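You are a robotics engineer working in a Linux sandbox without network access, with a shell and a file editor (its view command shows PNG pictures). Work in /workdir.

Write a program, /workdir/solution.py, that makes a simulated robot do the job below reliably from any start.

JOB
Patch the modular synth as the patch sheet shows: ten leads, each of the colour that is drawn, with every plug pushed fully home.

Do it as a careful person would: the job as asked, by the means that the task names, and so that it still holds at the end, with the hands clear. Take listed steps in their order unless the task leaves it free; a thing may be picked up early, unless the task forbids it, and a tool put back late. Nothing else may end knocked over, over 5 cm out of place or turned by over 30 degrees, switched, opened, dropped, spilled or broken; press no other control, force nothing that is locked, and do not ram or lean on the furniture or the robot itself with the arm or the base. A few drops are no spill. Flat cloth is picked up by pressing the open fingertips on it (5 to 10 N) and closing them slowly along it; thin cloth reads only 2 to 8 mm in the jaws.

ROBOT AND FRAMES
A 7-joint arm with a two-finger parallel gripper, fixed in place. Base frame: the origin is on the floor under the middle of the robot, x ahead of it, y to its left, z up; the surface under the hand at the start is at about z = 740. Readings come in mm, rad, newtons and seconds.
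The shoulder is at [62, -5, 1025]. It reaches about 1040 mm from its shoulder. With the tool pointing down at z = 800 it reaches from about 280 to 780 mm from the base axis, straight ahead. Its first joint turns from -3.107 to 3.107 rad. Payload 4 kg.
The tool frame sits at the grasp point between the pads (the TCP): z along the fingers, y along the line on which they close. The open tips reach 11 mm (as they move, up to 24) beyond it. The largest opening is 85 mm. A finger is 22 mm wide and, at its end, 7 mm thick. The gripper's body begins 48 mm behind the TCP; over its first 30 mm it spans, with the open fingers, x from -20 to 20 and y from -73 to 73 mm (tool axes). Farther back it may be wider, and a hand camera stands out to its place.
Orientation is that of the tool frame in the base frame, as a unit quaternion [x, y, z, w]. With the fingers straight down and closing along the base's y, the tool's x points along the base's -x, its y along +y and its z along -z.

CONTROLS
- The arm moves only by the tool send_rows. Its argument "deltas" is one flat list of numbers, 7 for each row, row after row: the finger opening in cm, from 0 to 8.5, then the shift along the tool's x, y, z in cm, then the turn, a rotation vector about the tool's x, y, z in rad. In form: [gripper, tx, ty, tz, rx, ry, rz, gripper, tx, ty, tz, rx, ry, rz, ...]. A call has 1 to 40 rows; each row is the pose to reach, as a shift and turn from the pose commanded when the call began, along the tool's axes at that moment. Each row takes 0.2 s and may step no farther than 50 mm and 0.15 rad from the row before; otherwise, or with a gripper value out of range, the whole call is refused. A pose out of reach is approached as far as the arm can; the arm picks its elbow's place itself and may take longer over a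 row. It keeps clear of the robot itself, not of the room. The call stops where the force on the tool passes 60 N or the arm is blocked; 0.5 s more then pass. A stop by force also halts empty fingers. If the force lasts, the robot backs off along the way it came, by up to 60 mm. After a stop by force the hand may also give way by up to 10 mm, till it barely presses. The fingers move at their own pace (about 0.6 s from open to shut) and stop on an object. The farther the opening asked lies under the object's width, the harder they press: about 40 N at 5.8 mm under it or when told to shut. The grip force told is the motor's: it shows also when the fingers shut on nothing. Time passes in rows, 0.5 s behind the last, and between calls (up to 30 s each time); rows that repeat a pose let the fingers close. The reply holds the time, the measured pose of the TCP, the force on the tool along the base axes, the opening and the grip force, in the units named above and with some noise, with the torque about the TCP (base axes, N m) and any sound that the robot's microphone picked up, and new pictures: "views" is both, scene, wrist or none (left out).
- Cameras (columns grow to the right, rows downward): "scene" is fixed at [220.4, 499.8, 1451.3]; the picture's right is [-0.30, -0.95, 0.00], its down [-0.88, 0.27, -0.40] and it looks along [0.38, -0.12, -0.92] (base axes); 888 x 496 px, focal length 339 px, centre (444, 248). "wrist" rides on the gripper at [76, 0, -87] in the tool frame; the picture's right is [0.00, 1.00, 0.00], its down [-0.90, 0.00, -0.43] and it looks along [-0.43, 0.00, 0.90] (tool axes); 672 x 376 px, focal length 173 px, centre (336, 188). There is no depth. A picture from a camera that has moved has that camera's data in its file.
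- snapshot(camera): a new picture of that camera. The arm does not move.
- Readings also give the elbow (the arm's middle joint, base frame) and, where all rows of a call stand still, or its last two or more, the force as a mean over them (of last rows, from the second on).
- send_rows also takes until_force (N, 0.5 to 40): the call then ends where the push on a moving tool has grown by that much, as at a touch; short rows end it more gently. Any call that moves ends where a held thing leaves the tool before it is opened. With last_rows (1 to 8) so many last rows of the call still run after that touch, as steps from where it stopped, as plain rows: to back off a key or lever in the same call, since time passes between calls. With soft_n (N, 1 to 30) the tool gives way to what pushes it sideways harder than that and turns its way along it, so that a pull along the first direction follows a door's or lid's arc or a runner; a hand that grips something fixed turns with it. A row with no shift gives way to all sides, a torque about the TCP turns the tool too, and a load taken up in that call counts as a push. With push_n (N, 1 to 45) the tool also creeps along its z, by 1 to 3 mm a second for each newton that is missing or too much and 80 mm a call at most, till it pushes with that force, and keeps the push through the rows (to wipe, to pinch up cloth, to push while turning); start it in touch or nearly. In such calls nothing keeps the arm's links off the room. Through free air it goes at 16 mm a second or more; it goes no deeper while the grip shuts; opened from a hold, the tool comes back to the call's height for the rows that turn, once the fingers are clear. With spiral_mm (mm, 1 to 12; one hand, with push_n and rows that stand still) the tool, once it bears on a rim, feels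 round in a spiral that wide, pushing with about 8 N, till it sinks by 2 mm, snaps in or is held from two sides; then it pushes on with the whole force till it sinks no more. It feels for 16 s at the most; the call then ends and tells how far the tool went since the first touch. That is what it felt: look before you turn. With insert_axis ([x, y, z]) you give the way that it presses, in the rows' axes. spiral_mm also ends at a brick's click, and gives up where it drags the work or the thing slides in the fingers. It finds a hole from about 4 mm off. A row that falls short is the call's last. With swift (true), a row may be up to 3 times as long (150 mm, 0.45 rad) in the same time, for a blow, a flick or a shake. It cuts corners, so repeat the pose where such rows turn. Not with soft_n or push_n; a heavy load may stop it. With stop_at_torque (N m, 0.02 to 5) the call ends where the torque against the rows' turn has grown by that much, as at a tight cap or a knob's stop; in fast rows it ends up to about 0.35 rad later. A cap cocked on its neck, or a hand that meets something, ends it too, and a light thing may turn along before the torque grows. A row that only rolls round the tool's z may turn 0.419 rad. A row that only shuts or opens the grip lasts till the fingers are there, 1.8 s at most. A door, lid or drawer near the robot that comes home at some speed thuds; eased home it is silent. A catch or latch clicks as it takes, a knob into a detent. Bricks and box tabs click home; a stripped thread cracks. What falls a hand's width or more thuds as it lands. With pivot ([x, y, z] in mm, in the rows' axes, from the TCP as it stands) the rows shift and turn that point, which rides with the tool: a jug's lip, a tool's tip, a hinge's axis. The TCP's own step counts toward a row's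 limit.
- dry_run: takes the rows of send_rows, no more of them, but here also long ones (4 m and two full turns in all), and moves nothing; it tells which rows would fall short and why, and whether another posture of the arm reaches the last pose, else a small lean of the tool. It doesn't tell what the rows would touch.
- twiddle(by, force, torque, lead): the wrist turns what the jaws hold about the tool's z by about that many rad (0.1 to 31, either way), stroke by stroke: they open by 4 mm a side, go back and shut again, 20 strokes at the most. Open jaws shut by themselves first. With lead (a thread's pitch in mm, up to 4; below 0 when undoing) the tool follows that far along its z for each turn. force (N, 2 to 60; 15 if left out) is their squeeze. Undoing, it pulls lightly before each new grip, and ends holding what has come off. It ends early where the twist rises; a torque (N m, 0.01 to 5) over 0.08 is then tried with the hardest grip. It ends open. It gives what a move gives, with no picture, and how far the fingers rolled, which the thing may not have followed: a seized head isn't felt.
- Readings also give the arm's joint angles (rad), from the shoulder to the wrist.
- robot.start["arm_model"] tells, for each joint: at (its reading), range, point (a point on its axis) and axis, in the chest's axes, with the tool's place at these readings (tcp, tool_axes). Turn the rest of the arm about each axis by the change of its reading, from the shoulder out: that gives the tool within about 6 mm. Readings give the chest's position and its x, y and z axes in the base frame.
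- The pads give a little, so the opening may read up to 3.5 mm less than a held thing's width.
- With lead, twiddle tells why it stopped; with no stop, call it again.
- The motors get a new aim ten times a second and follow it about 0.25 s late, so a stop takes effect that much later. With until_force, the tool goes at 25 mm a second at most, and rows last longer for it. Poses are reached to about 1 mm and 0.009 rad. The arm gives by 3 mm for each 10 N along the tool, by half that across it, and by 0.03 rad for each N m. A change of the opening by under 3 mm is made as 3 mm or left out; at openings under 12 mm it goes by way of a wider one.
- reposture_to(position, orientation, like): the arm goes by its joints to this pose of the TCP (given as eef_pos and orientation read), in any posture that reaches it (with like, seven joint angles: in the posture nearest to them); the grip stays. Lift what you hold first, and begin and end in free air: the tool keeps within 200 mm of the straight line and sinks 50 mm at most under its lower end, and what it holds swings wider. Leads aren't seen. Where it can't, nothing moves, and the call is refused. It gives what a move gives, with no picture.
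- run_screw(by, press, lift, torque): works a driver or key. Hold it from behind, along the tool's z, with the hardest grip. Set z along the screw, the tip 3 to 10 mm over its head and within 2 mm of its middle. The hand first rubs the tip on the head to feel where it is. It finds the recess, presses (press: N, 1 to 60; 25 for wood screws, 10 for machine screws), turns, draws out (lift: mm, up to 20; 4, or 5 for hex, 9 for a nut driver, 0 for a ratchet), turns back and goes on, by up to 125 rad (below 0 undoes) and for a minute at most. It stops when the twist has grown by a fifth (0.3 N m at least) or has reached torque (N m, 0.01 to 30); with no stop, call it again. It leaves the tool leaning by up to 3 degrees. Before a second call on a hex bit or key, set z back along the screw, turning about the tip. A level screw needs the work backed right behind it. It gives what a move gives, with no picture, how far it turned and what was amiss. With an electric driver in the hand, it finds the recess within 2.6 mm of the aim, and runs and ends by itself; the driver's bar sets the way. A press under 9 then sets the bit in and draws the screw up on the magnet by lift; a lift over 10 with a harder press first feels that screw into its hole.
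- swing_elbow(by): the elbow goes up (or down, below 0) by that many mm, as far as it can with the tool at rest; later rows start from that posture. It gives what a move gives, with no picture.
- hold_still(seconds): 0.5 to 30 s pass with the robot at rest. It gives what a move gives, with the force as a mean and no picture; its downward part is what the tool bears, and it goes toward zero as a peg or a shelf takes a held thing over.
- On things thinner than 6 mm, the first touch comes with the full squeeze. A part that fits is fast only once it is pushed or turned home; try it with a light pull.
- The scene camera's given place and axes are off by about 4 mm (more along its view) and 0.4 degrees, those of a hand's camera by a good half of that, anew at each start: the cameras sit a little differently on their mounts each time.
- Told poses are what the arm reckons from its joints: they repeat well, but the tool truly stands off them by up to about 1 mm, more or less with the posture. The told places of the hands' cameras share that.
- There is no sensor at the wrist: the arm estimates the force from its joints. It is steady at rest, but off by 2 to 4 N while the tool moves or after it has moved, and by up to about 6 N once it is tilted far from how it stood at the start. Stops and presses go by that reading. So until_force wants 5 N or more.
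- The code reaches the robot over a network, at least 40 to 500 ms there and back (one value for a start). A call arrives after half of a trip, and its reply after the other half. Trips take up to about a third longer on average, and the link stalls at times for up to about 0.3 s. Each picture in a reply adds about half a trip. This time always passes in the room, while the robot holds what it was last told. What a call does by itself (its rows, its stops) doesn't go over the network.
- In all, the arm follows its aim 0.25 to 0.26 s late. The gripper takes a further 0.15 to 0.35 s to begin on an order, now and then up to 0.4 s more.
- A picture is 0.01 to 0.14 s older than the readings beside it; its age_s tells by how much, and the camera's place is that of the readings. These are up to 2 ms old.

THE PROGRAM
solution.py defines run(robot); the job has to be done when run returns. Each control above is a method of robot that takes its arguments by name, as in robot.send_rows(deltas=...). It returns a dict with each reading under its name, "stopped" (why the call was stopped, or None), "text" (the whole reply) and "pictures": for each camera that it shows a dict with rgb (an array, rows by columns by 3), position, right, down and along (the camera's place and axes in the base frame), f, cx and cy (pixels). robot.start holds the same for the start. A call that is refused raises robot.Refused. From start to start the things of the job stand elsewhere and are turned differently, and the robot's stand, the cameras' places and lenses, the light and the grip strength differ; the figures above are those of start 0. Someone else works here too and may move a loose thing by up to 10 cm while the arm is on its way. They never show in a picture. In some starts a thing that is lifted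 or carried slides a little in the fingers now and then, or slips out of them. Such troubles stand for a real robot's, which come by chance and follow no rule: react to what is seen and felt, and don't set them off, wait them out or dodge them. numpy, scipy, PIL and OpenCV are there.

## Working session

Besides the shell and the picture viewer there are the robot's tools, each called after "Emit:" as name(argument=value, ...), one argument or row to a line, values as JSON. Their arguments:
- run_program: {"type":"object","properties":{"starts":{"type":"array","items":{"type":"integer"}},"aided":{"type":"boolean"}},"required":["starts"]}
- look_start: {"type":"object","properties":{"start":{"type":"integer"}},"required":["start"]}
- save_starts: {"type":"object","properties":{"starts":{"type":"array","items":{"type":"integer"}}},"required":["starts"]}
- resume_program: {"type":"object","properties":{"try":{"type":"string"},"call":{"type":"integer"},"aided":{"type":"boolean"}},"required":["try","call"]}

Start 0 reads:
clock: 0.0
eef_pos: [403.6, 220.0, 1119.7]
orientation: [0.0, 1.0, 0.0, 0.0]
ft_force: [0.0, 0.0, 0.0]
torque: [0.0, 0.0, 0.0]
grip_width: 85.0
gripper_force: 0.1
joint angles: [0.342, 0.241, -0.3, 1.358, 0.07, 1.553, 2.506]
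elbow: [154.1, 27.9, 1434.1]
chest position: [-0.1, 0.0, 1024.9]
chest axes: [[1.0, 0.0, 0.0], [0.0, 1.0, 0.0], [0.0, 0.0, 1.0]]
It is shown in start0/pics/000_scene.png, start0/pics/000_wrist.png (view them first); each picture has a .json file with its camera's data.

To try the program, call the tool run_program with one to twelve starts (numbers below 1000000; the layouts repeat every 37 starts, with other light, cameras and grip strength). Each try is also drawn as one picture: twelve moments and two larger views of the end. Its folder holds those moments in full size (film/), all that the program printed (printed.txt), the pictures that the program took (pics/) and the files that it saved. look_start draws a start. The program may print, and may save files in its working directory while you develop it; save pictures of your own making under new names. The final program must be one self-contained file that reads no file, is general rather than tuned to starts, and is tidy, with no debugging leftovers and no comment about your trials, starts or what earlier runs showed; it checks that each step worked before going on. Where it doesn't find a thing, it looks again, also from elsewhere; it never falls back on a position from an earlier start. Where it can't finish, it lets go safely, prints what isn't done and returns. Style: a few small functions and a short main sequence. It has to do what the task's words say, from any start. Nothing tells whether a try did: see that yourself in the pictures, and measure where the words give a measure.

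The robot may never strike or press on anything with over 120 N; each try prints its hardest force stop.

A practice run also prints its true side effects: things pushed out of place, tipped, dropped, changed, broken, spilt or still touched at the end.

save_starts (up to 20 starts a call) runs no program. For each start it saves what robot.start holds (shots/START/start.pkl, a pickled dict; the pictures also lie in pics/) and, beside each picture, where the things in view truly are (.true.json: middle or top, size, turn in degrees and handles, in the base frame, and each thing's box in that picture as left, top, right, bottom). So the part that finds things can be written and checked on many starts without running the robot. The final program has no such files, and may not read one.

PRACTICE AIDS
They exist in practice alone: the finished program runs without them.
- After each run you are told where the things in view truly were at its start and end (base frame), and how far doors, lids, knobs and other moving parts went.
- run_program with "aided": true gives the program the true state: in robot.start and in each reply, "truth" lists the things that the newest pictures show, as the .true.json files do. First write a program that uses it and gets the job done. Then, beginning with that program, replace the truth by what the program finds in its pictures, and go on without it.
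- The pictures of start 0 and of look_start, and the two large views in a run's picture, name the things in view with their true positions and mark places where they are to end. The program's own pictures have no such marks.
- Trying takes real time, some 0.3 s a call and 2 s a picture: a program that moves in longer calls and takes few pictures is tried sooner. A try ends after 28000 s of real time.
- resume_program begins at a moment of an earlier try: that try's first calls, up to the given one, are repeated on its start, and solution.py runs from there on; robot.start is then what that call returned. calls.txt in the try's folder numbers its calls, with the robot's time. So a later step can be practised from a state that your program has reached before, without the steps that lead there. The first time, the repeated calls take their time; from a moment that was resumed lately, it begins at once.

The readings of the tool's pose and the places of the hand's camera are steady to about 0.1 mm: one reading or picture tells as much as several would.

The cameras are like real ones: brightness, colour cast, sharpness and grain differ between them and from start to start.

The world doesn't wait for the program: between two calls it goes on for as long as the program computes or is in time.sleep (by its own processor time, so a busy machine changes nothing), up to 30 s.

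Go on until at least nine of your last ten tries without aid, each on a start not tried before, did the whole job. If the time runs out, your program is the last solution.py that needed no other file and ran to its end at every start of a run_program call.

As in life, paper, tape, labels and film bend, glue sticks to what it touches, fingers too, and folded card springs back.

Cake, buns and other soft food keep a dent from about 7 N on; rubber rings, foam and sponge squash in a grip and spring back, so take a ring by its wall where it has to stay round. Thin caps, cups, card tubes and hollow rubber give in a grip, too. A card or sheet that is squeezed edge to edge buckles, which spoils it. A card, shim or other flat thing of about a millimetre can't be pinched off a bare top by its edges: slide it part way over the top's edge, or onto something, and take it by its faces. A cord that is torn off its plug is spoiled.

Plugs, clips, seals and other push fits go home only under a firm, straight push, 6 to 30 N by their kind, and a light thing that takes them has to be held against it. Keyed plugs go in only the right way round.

```bash
cd /workdir; ls -laR . | head -50; cat start0/pics/*.json; nproc; free -g; python3 -V; pip list 2>/dev/null
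```

```text
.:
total 16
drwxr-xr-x  4 agent agent 4096 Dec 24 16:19 .
drwxr-xr-x 22 root  root  4096 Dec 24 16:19 ..
drwxr-xr-x  2 agent agent 4096 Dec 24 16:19 pics
drwxr-xr-x  3 agent agent 4096 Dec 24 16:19 start0

./pics:
total 8
drwxr-xr-x 2 agent agent 4096 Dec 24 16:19 .
drwxr-xr-x 4 agent agent 4096 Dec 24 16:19 ..

./start0:
total 12
drwxr-xr-x 3 agent agent 4096 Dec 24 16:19 .
drwxr-xr-x 4 agent agent 4096 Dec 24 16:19 ..
drwxr-xr-x 2 agent agent 4096 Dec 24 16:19 pics

./start0/pics:
total 1092
drwxr-xr-x 2 agent agent   4096 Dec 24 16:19 .
drwxr-xr-x 3 agent agent   4096 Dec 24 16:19 ..
-rw-r--r-- 1 agent agent    197 Jan  1  1970 000_scene.json
-rw-r--r-- 1 agent agent 707321 Jan  1  1970 000_scene.png
-rw-r--r-- 1 agent agent    191 Jan  1  1970 000_wrist.json
-rw-r--r-- 1 agent agent 393170 Jan  1  1970 000_wrist.png
{"position": [220.4, 499.8, 1451.3], "right": [-0.2991, -0.9542, 0.0], "down": [-0.8751, 0.2743, -0.3986], "along": [0.3804, -0.1192, -0.9171], "f": 339.0, "cx": 444.0, "cy": 248.0, "age_s": 0.031}{"position": [327.1, 220.4, 1206.9], "right": [0.0006, 1.0, 0.0008], "down": [0.902, -0.0009, 0.4318], "along": [0.4318, 0.0005, -0.902], "f": 173.0, "cx": 336.0, "cy": 188.0, "age_s": 0.027}2
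               total        used        free      shared  buff/cache   available
Mem:               3           0           3           0           0           3
Swap:              0           0           0
Python 3.13.15
```

View /workdir/start0/pics/000_scene.png

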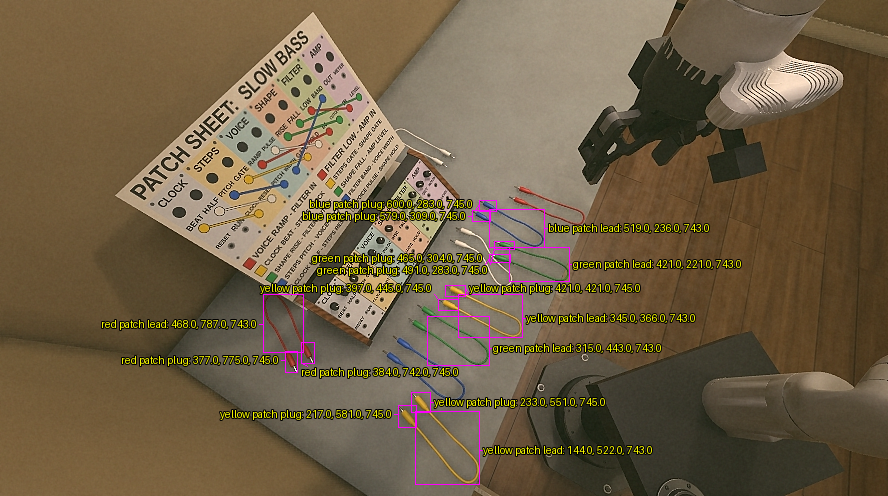

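View /workdir/start0/pics/000_wrist.png

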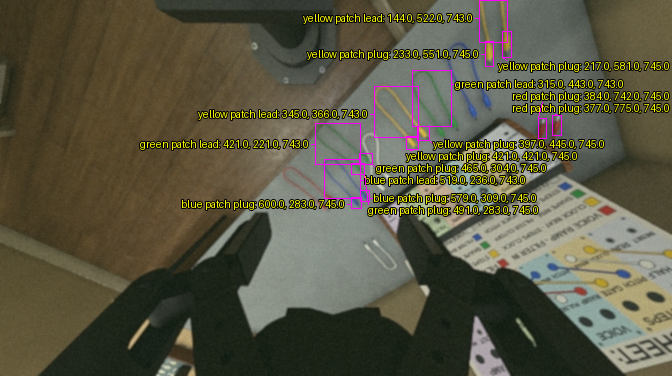

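Emit:
save_starts(
  starts=[0,1,2,3,4,5,6,7,8,9,10,11],
)

```text
shots/0: start.pkl, pics/000_scene.true.json, pics/000_wrist.true.json
shots/1: start.pkl, pics/000_scene.true.json, pics/000_wrist.true.json
shots/2: start.pkl, pics/000_scene.true.json, pics/000_wrist.true.json
shots/3: start.pkl, pics/000_scene.true.json, pics/000_wrist.true.json
shots/4: start.pkl, pics/000_scene.true.json, pics/000_wrist.true.json
shots/5: start.pkl, pics/000_scene.true.json, pics/000_wrist.true.json
shots/6: start.pkl, pics/000_scene.true.json, pics/000_wrist.true.json
shots/7: start.pkl, pics/000_scene.true.json, pics/000_wrist.true.json
shots/8: start.pkl, pics/000_scene.true.json, pics/000_wrist.true.json
shots/9: start.pkl, pics/000_scene.true.json, pics/000_wrist.true.json
shots/10: start.pkl, pics/000_scene.true.json, pics/000_wrist.true.json
shots/11: start.pkl, pics/000_scene.true.json, pics/000_wrist.true.json
```

```bash
cd /workdir; ls -R shots | head -30; python3 -c "
import numpy, scipy, cv2, PIL
print(numpy.__version__, scipy.__version__, cv2.__version__, PIL.__version__)
import pickle
d=pickle.load(open('shots/0/start.pkl','rb'))
for k,v in d.items():
    print(k, v if k!='pictures' else {a:list(b) for a,b in v.items()})
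"; cat shots/0/pics/*scene.true.json; fc-list | head; python3 -c "import matplotlib" ; python3 -c "import torch"; python3 -c "import sklearn"; which gcc g++ cc
```

```text
shots:
0
1
10
11
2
3
4
5
6
7
8
9

shots/0:
pics
start.pkl

shots/0/pics:
000_scene.json
000_scene.png
000_scene.true.json
000_wrist.json
000_wrist.png
000_wrist.true.json

shots/1:
pics
start.pkl

2.3.5 1.16.1 4.12.0 12.3.0
stopped None
text clock: 0.0
eef_pos: [403.6, 220.0, 1119.7]
orientation: [0.0, 1.0, 0.0, 0.0]
ft_force: [0.0, 0.0, 0.0]
torque: [0.0, 0.0, 0.0]
grip_width: 85.0
gripper_force: 0.1
joint angles: [0.342, 0.241, -0.3, 1.358, 0.07, 1.553, 2.506]
elbow: [154.1, 27.9, 1434.1]
chest position: [-0.1, 0.0, 1024.9]
chest axes: [[1.0, 0.0, 0.0], [0.0, 1.0, 0.0], [0.0, 0.0, 1.0]]
clock 0.0
eef_pos [403.6, 220.0, 1119.7]
orientation [0.0, 1.0, 0.0, 0.0]
ft_force [0.0, 0.0, 0.0]
torque [0.0, 0.0, 0.0]
grip_width 85.0
gripper_force 0.1
joint angles [0.342, 0.241, -0.3, 1.358, 0.07, 1.553, 2.506]
elbow [154.1, 27.9, 1434.1]
chest position [-0.1, 0.0, 1024.9]
chest axes [[1.0, 0.0, 0.0], [0.0, 1.0, 0.0], [0.0, 0.0, 1.0]]
pictures {'scene': ['position', 'right', 'down', 'along', 'f', 'cx', 'cy', 'age_s', 'rgb'], 'wrist': ['position', 'right', 'down', 'along', 'f', 'cx', 'cy', 'age_s', 'rgb']}
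arm_model {'at': [0.34278, 0.24016, -0.29985, 1.35787, 0.07034, 1.55352, 2.50594], 'range': [[-3.05433, 3.05433], [-2.19911, 2.19911], [-3.05433, 3.05433], [0.03491, 2.53073], [-3.05433, 3.05433], [-2.04204, 2.04204], [-3.05433, 3.05433]], 'point': [[60.0, 0.0, -128.4], [61.8, -5.1, 0.0], [111.1, 5.8, 204.3], [154.4, 27.7, 409.1], [318.3, 156.5, 406.1], [403.5, 219.6, 404.3], [403.4, 219.7, 236.9]], 'axis': [[0.0, 0.0, 1.0], [-0.3362, 0.9418, 0.0], [-0.224, -0.0799, -0.9713], [-0.5913, 0.8034, 0.0702], [-0.8046, -0.5936, 0.0168], [-0.5937, 0.8047, -0.0001], [-0.0004, -0.0002, 1.0]], 'slides': [False, False, False, False, False, False, False], 'tcp': [403.5, 219.8, 94.8], 'tool_axes': [[-1.0, 0.0, -0.0004], [0.0, 1.0, 0.0002], [0.0004, 0.0002, -1.0]]}
{"time_s": 0.0, "things": [{"name": "yellow patch lead", "centre": [345.0, 366.0, 743.0], "corners": [[294.0, 333.0, 742.0], [317.0, 314.0, 742.0], [406.0, 405.0, 745.0], [382.0, 429.0, 745.0]], "top_z": 745.0, "box": [458, 294, 522, 337]}, {"name": "yellow patch plug", "centre": [397.0, 445.0, 745.0], "size": [11.0, 11.0, 48.0], "yaw": 136.0, "tilt": 90, "foot_top_z": [740.0, 751.0], "box": [438, 299, 458, 310]}, {"name": "yellow patch plug", "centre": [421.0, 421.0, 745.0], "size": [11.0, 11.0, 48.0], "yaw": 136.0, "tilt": 90, "foot_top_z": [740.0, 751.0], "box": [445, 285, 465, 296]}, {"name": "blue patch lead", "centre": [519.0, 236.0, 743.0], "corners": [[481.0, 190.0, 742.0], [584.0, 268.0, 745.0], [562.0, 295.0, 745.0], [468.0, 212.0, 742.0]], "top_z": 745.0, "box": [489, 209, 544, 247]}, {"name": "blue patch plug", "centre": [579.0, 309.0, 745.0], "size": [11.0, 11.0, 48.0], "yaw": 130.0, "tilt": 90, "foot_top_z": [740.0, 751.0], "box": [472, 210, 490, 221]}, {"name": "blue patch plug", "centre": [600.0, 283.0, 745.0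], "size": [11.0, 11.0, 48.0], "yaw": 130.0, "tilt": 90, "foot_top_z": [740.0, 751.0], "box": [479, 200, 496, 211]}, {"name": "yellow patch lead", "centre": [144.0, 522.0, 743.0], "corners": [[102.0, 481.0, 742.0], [214.0, 540.0, 745.0], [198.0, 570.0, 745.0], [86.0, 505.0, 742.0]], "top_z": 745.0, "box": [415, 411, 479, 484]}, {"name": "yellow patch plug", "centre": [217.0, 581.0, 745.0], "size": [11.0, 11.0, 48.0], "yaw": 118.0, "tilt": 90, "foot_top_z": [740.0, 751.0], "box": [398, 405, 416, 427]}, {"name": "yellow patch plug", "centre": [233.0, 551.0, 745.0], "size": [11.0, 11.0, 48.0], "yaw": 118.0, "tilt": 90, "foot_top_z": [740.0, 751.0], "box": [411, 392, 430, 412]}, {"name": "red patch lead", "centre": [468.0, 787.0, 743.0], "corners": [[405.0, 749.0, 745.0], [528.0, 796.0, 742.0], [518.0, 817.0, 742.0], [398.0, 782.0, 745.0]], "top_z": 745.0, "box": [263, 294, 303, 352]}, {"name": "red patch plug", "centre": [377.0, 775.0, 745.0], "size": [11.0, 11.0, 48.0], "yaw": 108.0, "tilt": 90, "foot_top_z": [740.0, 751.0], "box": [285, 351, 297, 372]}, {"name": "red patch plug", "centre": [384.0, 742.0, 745.0], "size": [11.0, 11.0, 48.0], "yaw": 109.0, "tilt": 90, "foot_top_z": [740.0, 751.0], "box": [301, 342, 314, 363]}, {"name": "green patch lead", "centre": [421.0, 221.0, 743.0], "corners": [[375.0, 187.0, 742.0], [398.0, 170.0, 742.0], [478.0, 266.0, 745.0], [451.0, 287.0, 745.0]], "top_z": 745.0, "box": [509, 247, 569, 281]}, {"name": "green patch plug", "centre": [465.0, 304.0, 745.0], "size": [11.0, 11.0, 48.0], "yaw": 142.0, "tilt": 90, "foot_top_z": [740.0, 751.0], "box": [489, 254, 510, 262]}, {"name": "green patch plug", "centre": [491.0, 283.0, 745.0], "size": [11.0, 11.0, 48.0], "yaw": 142.0, "tilt": 90, "foot_top_z": [740.0, 751.0], "box": [494, 241, 514,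 249]}, {"name": "green patch lead", "centre": [315.0, 443.0, 743.0], "corners": [[283.0, 397.0, 742.0], [379.0, 476.0, 745.0], [357.0, 502.0, 745.0], [264.0, 418.0, 742.0]], "top_z": 745.0, "box": [427, 316, 489, 365]}]}bash: fc-list: command not found
Traceback (most recent call last):
  File "<string>", line 1, in <module>
    import matplotlib
ModuleNotFoundError: No module named 'matplotlib'
Traceback (most recent call last):
  File "<string>", line 1, in <module>
    import torch
ModuleNotFoundError: No module named 'torch'
Traceback (most recent call last):
  File "<string>", line 1, in <module>
    import sklearn
ModuleNotFoundError: No module named 'sklearn'
which: no gcc in (/usr/local/sbin:/usr/local/bin:/usr/sbin:/usr/bin:/sbin:/bin)
which: no g++ in (/usr/local/sbin:/usr/local/bin:/usr/sbin:/usr/bin:/sbin:/bin)
which: no cc in (/usr/local/sbin:/usr/local/bin:/usr/sbin:/usr/bin:/sbin:/bin)
```

```bash
cd /workdir; mkdir -p v; cat > mont.py <<'E'
import sys, cv2, numpy as np
def mont(ims, cols, out, scale=1):
    ims=[cv2.resize(i,None,fx=scale,fy=scale,interpolation=cv2.INTER_CUBIC if scale>1 else cv2.INTER_AREA) if scale!=1 else i for i in ims]
    h=max(i.shape[0] for i in ims); w=max(i.shape[1] for i in ims)
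    rows=(len(ims)+cols-1)//cols
    M=np.zeros((rows*h,cols*w,3),np.uint8)
    for k,i in enumerate(ims):
        if i.ndim==2: i=cv2.cvtColor(i,cv2.COLOR_GRAY2BGR)
        M[k//cols*h:k//cols*h+i.shape[0],k%cols*w:k%cols*w+i.shape[1]]=i
    cv2.imwrite(out,M)
if __name__=='__main__':
    mont([cv2.imread(f) for f in sys.argv[4:]],int(sys.argv[2]),sys.argv[1],float(sys.argv[3]))
E
python3 mont.py v/a.png 2 1 shots/{0,1,2,3,4,5}/pics/000_scene.png; python3 mont.py v/b.png 2 1 shots/{6,7,8,9,10,11}/pics/000_scene.png
python3 -c "
import cv2
i=cv2.imread('shots/0/pics/000_scene.png')[0:496,100:620]
cv2.imwrite('v/c.png',cv2.resize(i,None,fx=3,fy=3,interpolation=cv2.INTER_CUBIC))"
```

```text
(no output)
```

View /workdir/v/a.png

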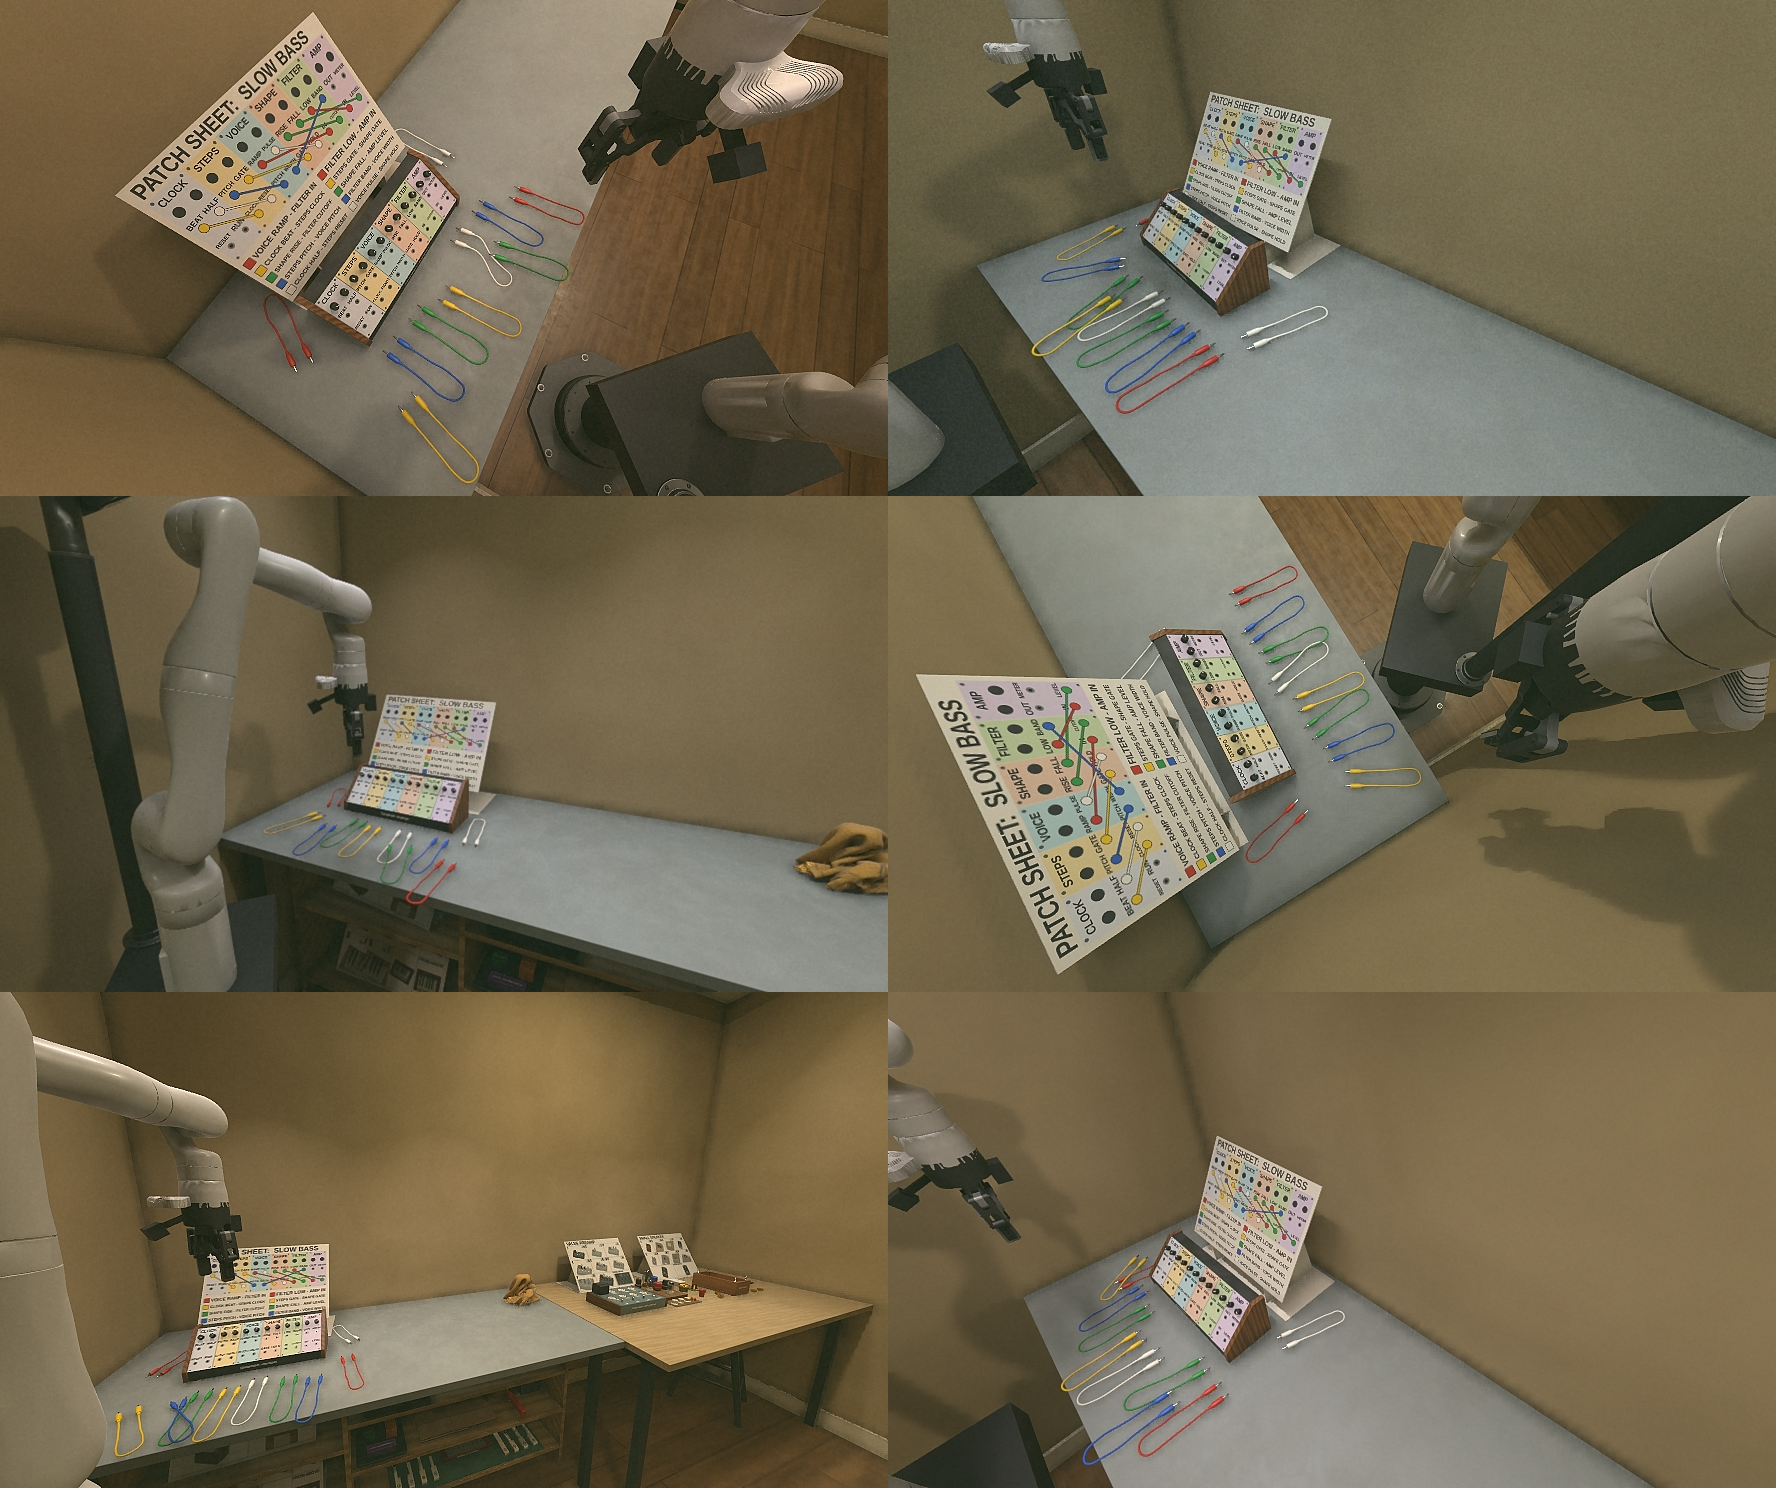

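View /workdir/v/b.png

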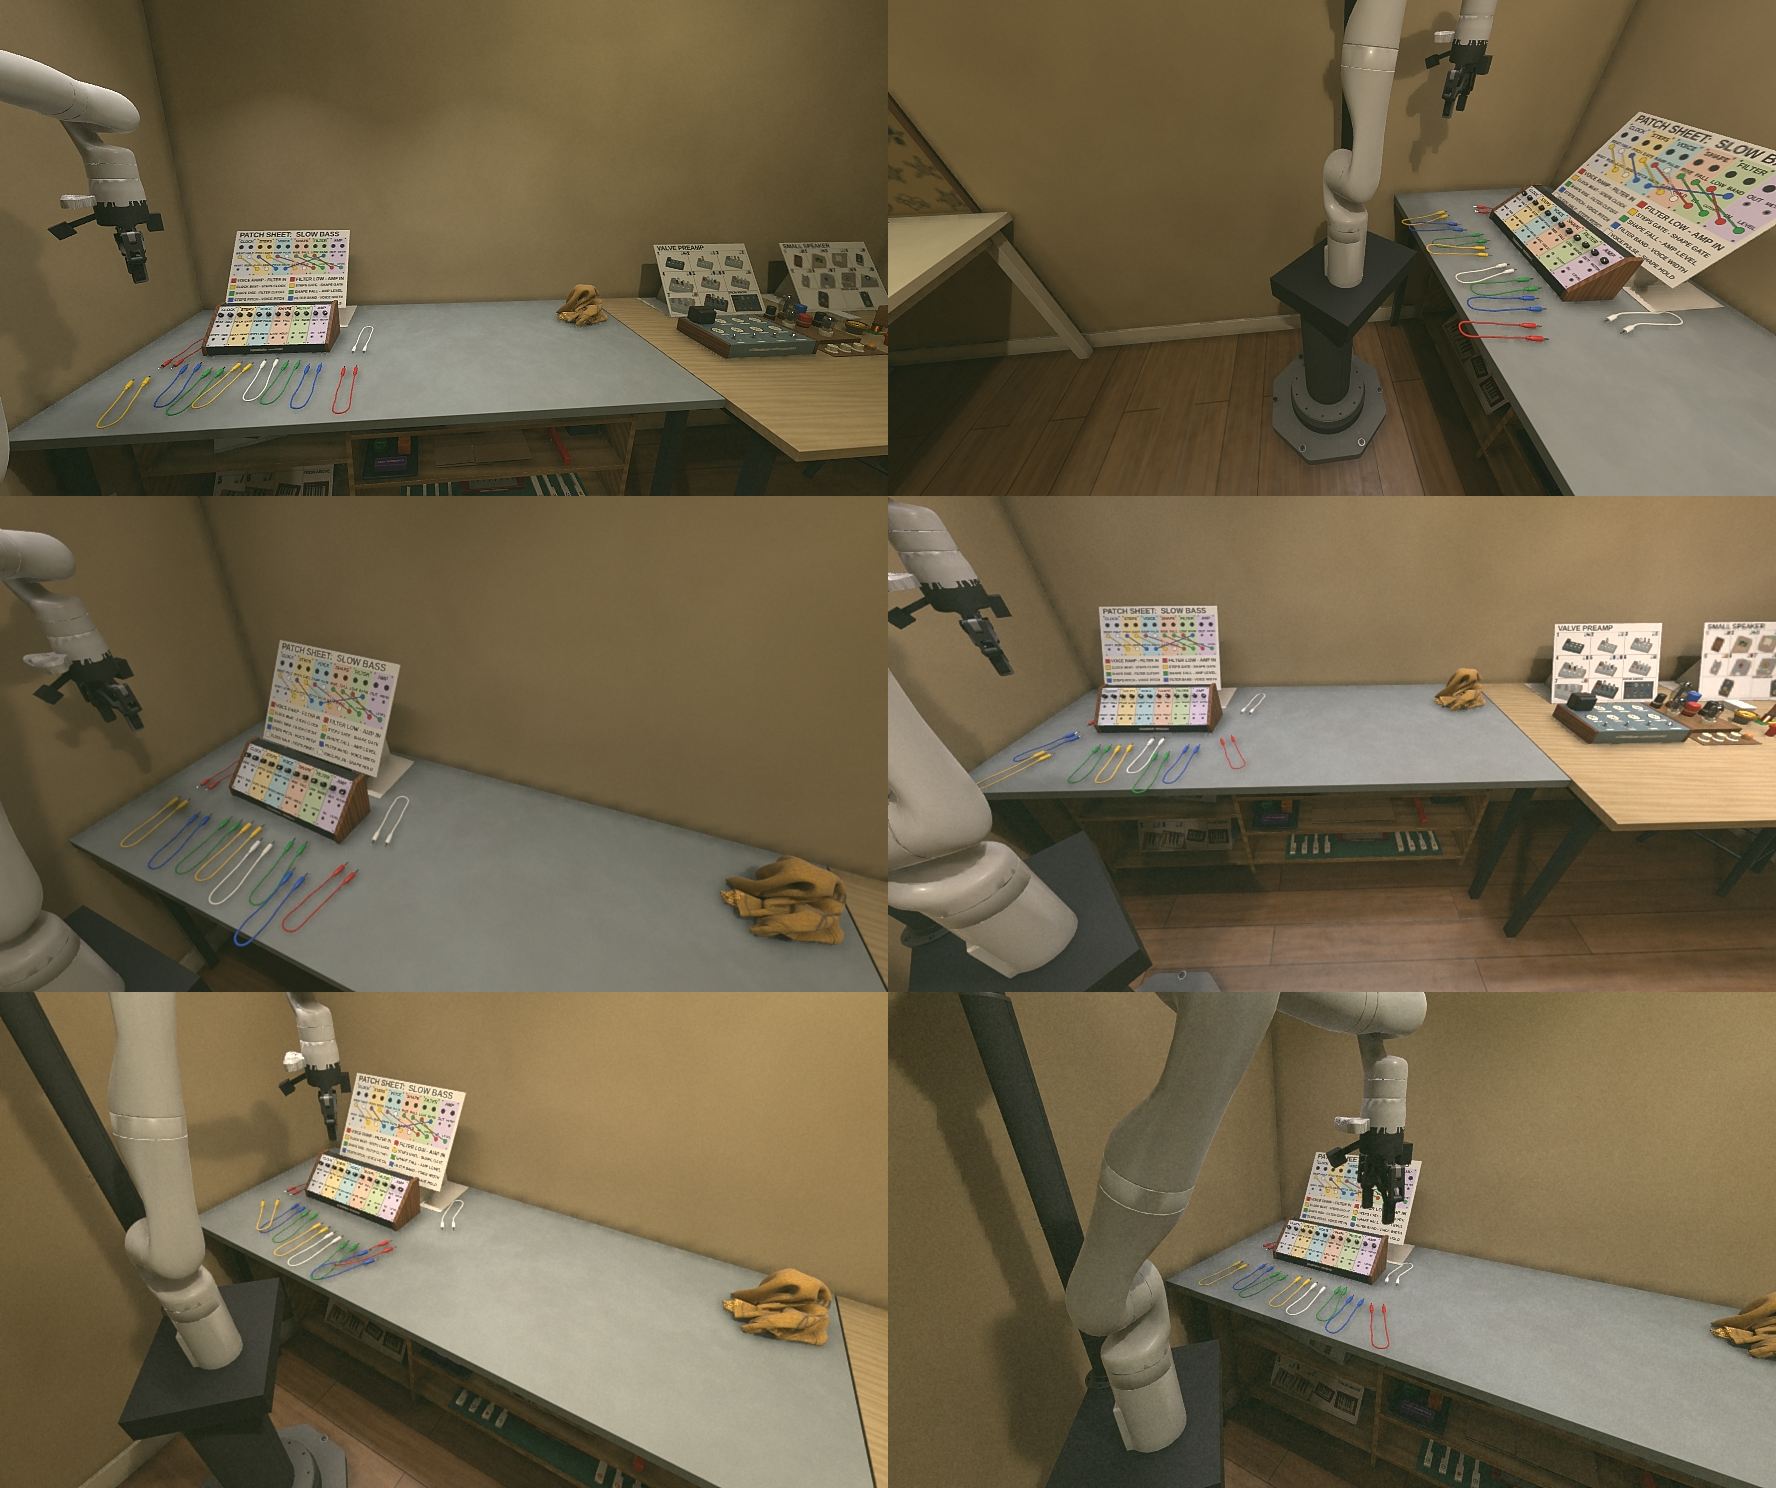

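View /workdir/v/c.png

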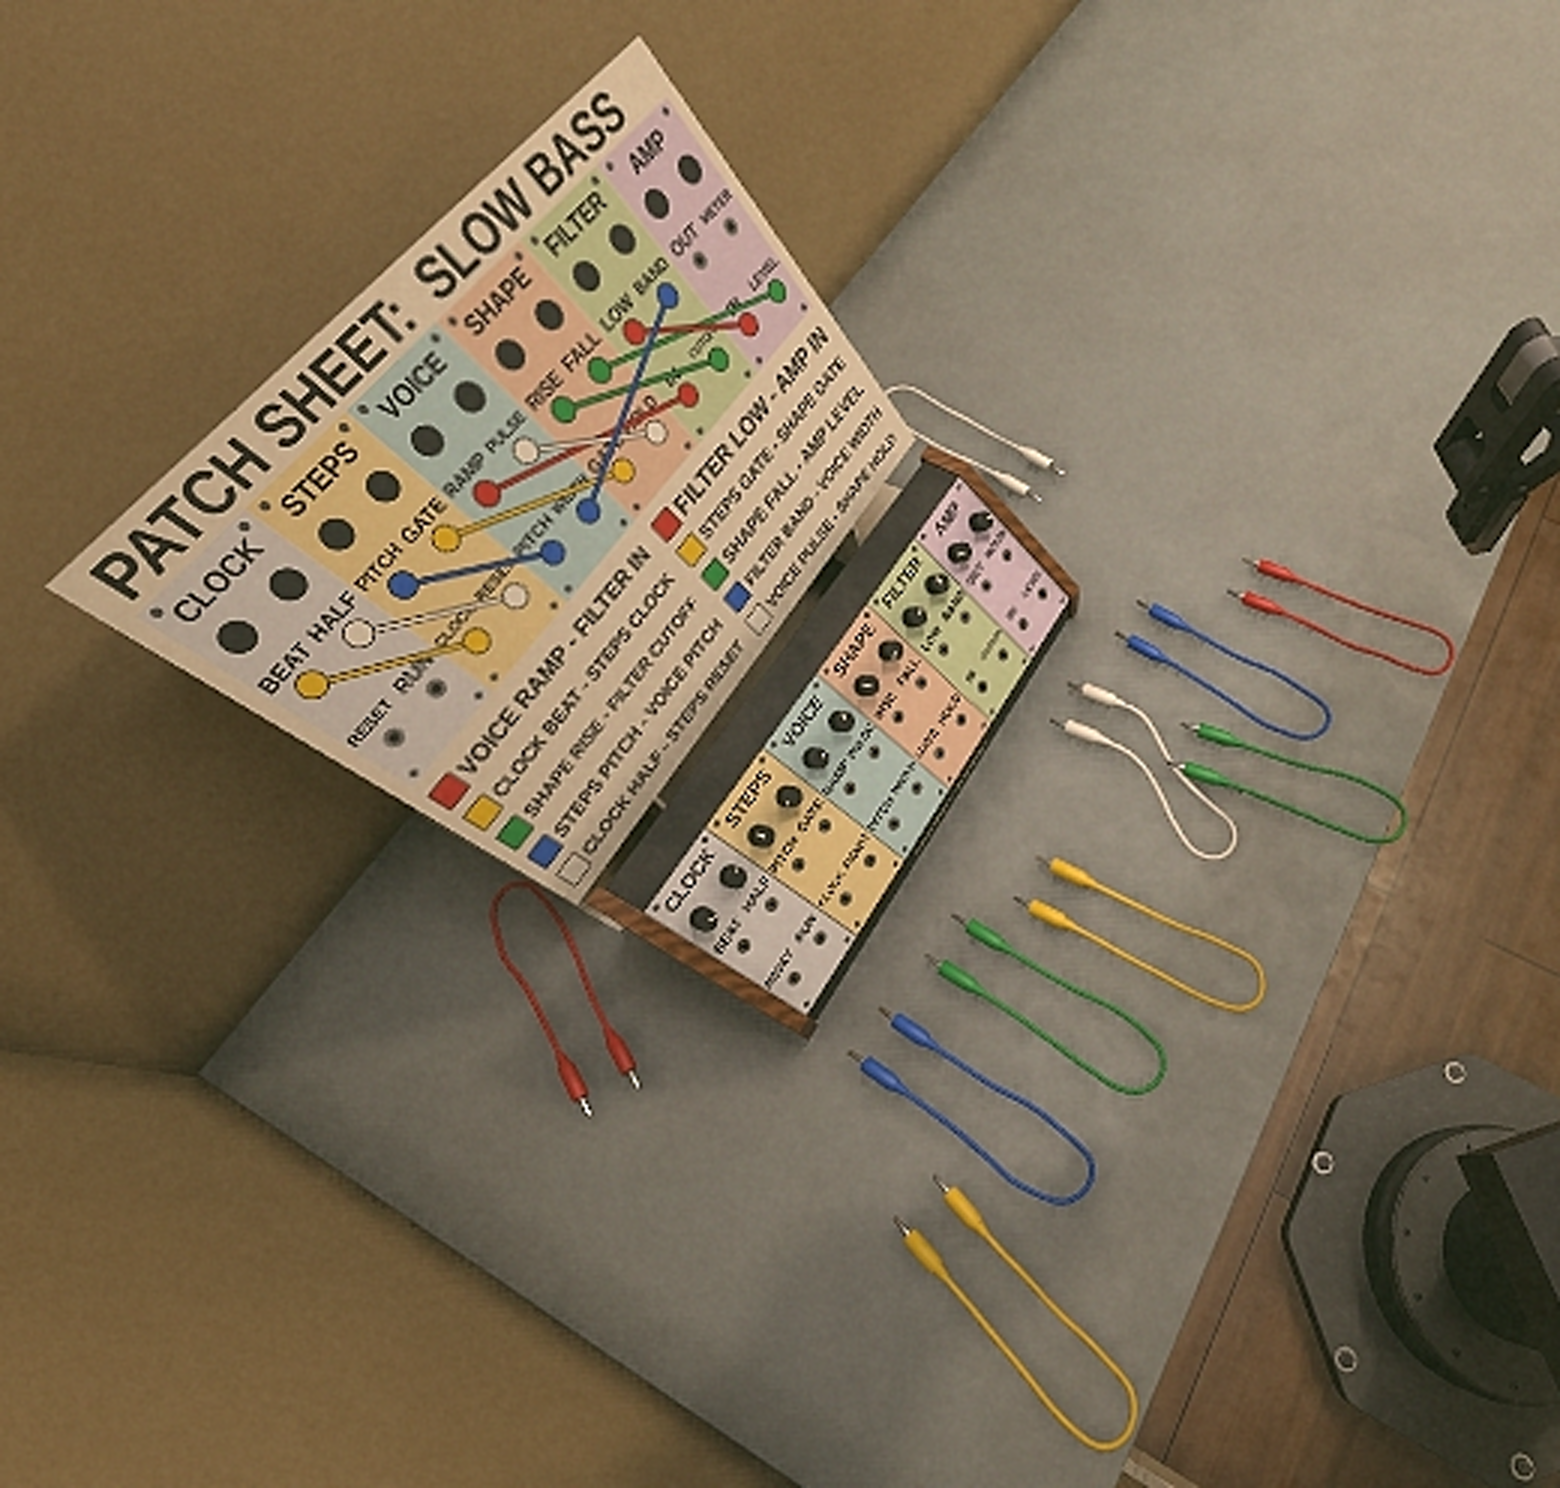

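```bash
cd /workdir; python3 - <<'E'
import json,pickle
seen={}
for s in range(12):
    d=pickle.load(open(f'shots/{s}/start.pkl','rb'))
    print(s,d['eef_pos'],d['orientation'],d['joint angles'],d['chest position'],d['chest axes'][0], [(k,v['rgb'].shape,v['f'],v['position']) for k,v in d['pictures'].items()])
    for c in ('scene','wrist'):
        t=json.load(open(f'shots/{s}/pics/000_{c}.true.json'))
        for th in t['things']:
            if th['name'] not in seen:
                seen[th['name']]=th
for k,v in seen.items(): print(v)
E
python3 mont.py v/a.png 3 1 shots/{0,1,2,3,4,5,6,7,8,9,10,11}/pics/000_wrist.png
```

```text
0 [403.6, 220.0, 1119.7] [0.0, 1.0, 0.0, 0.0] [0.342, 0.241, -0.3, 1.358, 0.07, 1.553, 2.506] [-0.1, 0.0, 1024.9] [1.0, 0.0, 0.0] [('scene', (496, 888, 3), 339.0, array([ 220.4,  499.8, 1451.3])), ('wrist', (376, 672, 3), 173.0, array([ 327.1,  220.4, 1206.9]))]
1 [451.7, 83.4, 1071.6] [-0.001, 1.0, 0.0, -0.001] [-0.564, 0.422, -1.152, 1.501, 0.384, 1.47, 2.548] [-0.0, -0.1, 1024.9] [1.0, 0.0004, 0.0] [('scene', (496, 888, 3), 372.9, array([ 220.8, -649.4, 1291.7])), ('wrist', (376, 672, 3), 173.0, array([ 376.1,   84.1, 1159.1]))]
2 [362.7, 282.9, 1043.0] [0.0, 1.0, 0.0, 0.0] [0.653, 0.269, -0.127, 1.557, 0.035, 1.318, 2.356] [0.1, -0.1, 1024.8] [1.0, 0.0, 0.0] [('scene', (496, 888, 3), 409.9, array([ 220.5, -648.8, 1292.1])), ('wrist', (376, 672, 3), 173.0, array([ 287.2,  282.7, 1130.1]))]
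3 [54.8, 372.1, 1122.6] [0.0, 1.0, 0.0, 0.0] [1.562, 0.14, -0.023, 1.463, 0.003, 1.541, 1.557] [-0.2, 0.0, 1024.9] [1.0, 0.0, 0.0] [('scene', (496, 888, 3), 296.7, array([ 220. ,  499.9, 1451.1])), ('wrist', (376, 672, 3), 173.0, array([ -21. ,  371.3, 1209.8]))]
4 [330.0, 180.5, 1124.5] [0.0, 1.0, 0.0, 0.0] [0.396, 0.031, -0.197, 1.576, 0.007, 1.534, 2.55] [-0.1, -0.0, 1024.7] [1.0, 0.0, 0.0] [('scene', (496, 888, 3), 273.7, array([  51.8, -499.1, 1292. ])), ('wrist', (376, 672, 3), 173.0, array([ 254.7,  180.8, 1211.6]))]
5 [344.3, 304.5, 1066.0] [0.0, 1.0, 0.0, 0.0] [0.744, 0.262, -0.098, 1.489, 0.026, 1.393, 2.299] [-0.0, 0.1, 1024.7] [1.0, 0.0, 0.0] [('scene', (496, 888, 3), 321.2, array([ 400.7, -499.3, 1451.6])), ('wrist', (376, 672, 3), 173.0, array([ 268.2,  304.3, 1153.4]))]
6 [263.6, 376.7, 1091.3] [0.0, 1.0, -0.001, 0.0] [1.086, 0.278, 0.019, 1.384, -0.005, 1.48, 2.073] [0.1, -0.0, 1024.7] [1.0, 0.0, 0.0] [('scene', (496, 888, 3), 304.4, array([ 220.9, -499.2, 1292.1])), ('wrist', (376, 672, 3), 173.0, array([ 187.4,  377. , 1178.6]))]
7 [131.5, 352.6, 1100.4] [0.0, 1.0, 0.0, 0.0] [1.368, 0.112, 0.0, 1.564, 0.0, 1.464, 1.775] [0.1, -0.0, 1024.9] [1.0, 0.0, 0.0] [('scene', (496, 888, 3), 307.4, array([ 399.4, -499.2, 1291.6])), ('wrist', (376, 672, 3), 173.0, array([  56.1,  353. , 1187.6]))]
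8 [399.6, 245.6, 1047.3] [0.0, 1.0, 0.0, 0.0] [0.346, 0.298, -0.375, 1.524, 0.11, 1.34, 2.41] [0.0, -0.2, 1024.9] [1.0, 0.0004, 0.0] [('scene', (496, 888, 3), 375.4, array([  50.9, -649.6, 1451.7])), ('wrist', (376, 672, 3), 173.0, array([ 323.3,  245.1, 1134.3]))]
9 [195.8, 385.1, 1078.0] [0.0, 1.0, 0.0, 0.0] [1.218, 0.234, -0.012, 1.485, 0.003, 1.421, 1.911] [-0.0, -0.1, 1024.9] [1.0, 0.0, 0.0] [('scene', (496, 888, 3), 300.1, array([ 220.7, -499.3, 1291.7])), ('wrist', (376, 672, 3), 173.0, array([ 120.1,  384.3, 1165.1]))]
10 [358.3, 302.8, 1091.3] [0.001, 1.0, 0.0, 0.0] [0.796, 0.269, 0.01, 1.395, -0.002, 1.478, 2.354] [-0.0, -0.1, 1024.8] [1.0, 0.0, 0.0] [('scene', (496, 888, 3), 407.0, array([ 400.3, -649. , 1451.6])), ('wrist', (376, 672, 3), 173.0, array([ 281.3,  302. , 1178.2]))]
11 [485.6, 49.6, 1093.5] [0.0, 1.0, 0.0, 0.0] [-0.621, 0.559, -1.304, 1.351, 0.538, 1.618, 2.532] [-0.0, 0.1, 1024.7] [1.0, 0.0, 0.0] [('scene', (496, 888, 3), 336.5, array([ 220.4, -498.9, 1291.9])), ('wrist', (376, 672, 3), 173.0, array([ 410.3,   50.3, 1180.8]))]
{'name': 'yellow patch lead', 'centre': [345.0, 366.0, 743.0], 'corners': [[294.0, 333.0, 742.0], [317.0, 314.0, 742.0], [406.0, 405.0, 745.0], [382.0, 429.0, 745.0]], 'top_z': 745.0, 'box': [458, 294, 522, 337]}
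{'name': 'yellow patch plug', 'centre': [397.0, 445.0, 745.0], 'size': [11.0, 11.0, 48.0], 'yaw': 136.0, 'tilt': 90, 'foot_top_z': [740.0, 751.0], 'box': [438, 299, 458, 310]}
{'name': 'blue patch lead', 'centre': [519.0, 236.0, 743.0], 'corners': [[481.0, 190.0, 742.0], [584.0, 268.0, 745.0], [562.0, 295.0, 745.0], [468.0, 212.0, 742.0]], 'top_z': 745.0, 'box': [489, 209, 544, 247]}
{'name': 'blue patch plug', 'centre': [579.0, 309.0, 745.0], 'size': [11.0, 11.0, 48.0], 'yaw': 130.0, 'tilt': 90, 'foot_top_z': [740.0, 751.0], 'box': [472, 210, 490, 221]}
{'name': 'red patch lead', 'centre': [468.0, 787.0, 743.0], 'corners': [[405.0, 749.0, 745.0], [528.0, 796.0, 742.0], [518.0, 817.0, 742.0], [398.0, 782.0, 745.0]], 'top_z': 745.0, 'box': [263, 294, 303, 352]}
{'name': 'red patch plug', 'centre': [377.0, 775.0, 745.0], 'size': [11.0, 11.0, 48.0], 'yaw': 108.0, 'tilt': 90, 'foot_top_z': [740.0, 751.0], 'box': [285, 351, 297, 372]}
{'name': 'green patch lead', 'centre': [421.0, 221.0, 743.0], 'corners': [[375.0, 187.0, 742.0], [398.0, 170.0, 742.0], [478.0, 266.0, 745.0], [451.0, 287.0, 745.0]], 'top_z': 745.0, 'box': [509, 247, 569, 281]}
{'name': 'green patch plug', 'centre': [465.0, 304.0, 745.0], 'size': [11.0, 11.0, 48.0], 'yaw': 142.0, 'tilt': 90, 'foot_top_z': [740.0, 751.0], 'box': [489, 254, 510, 262]}
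```

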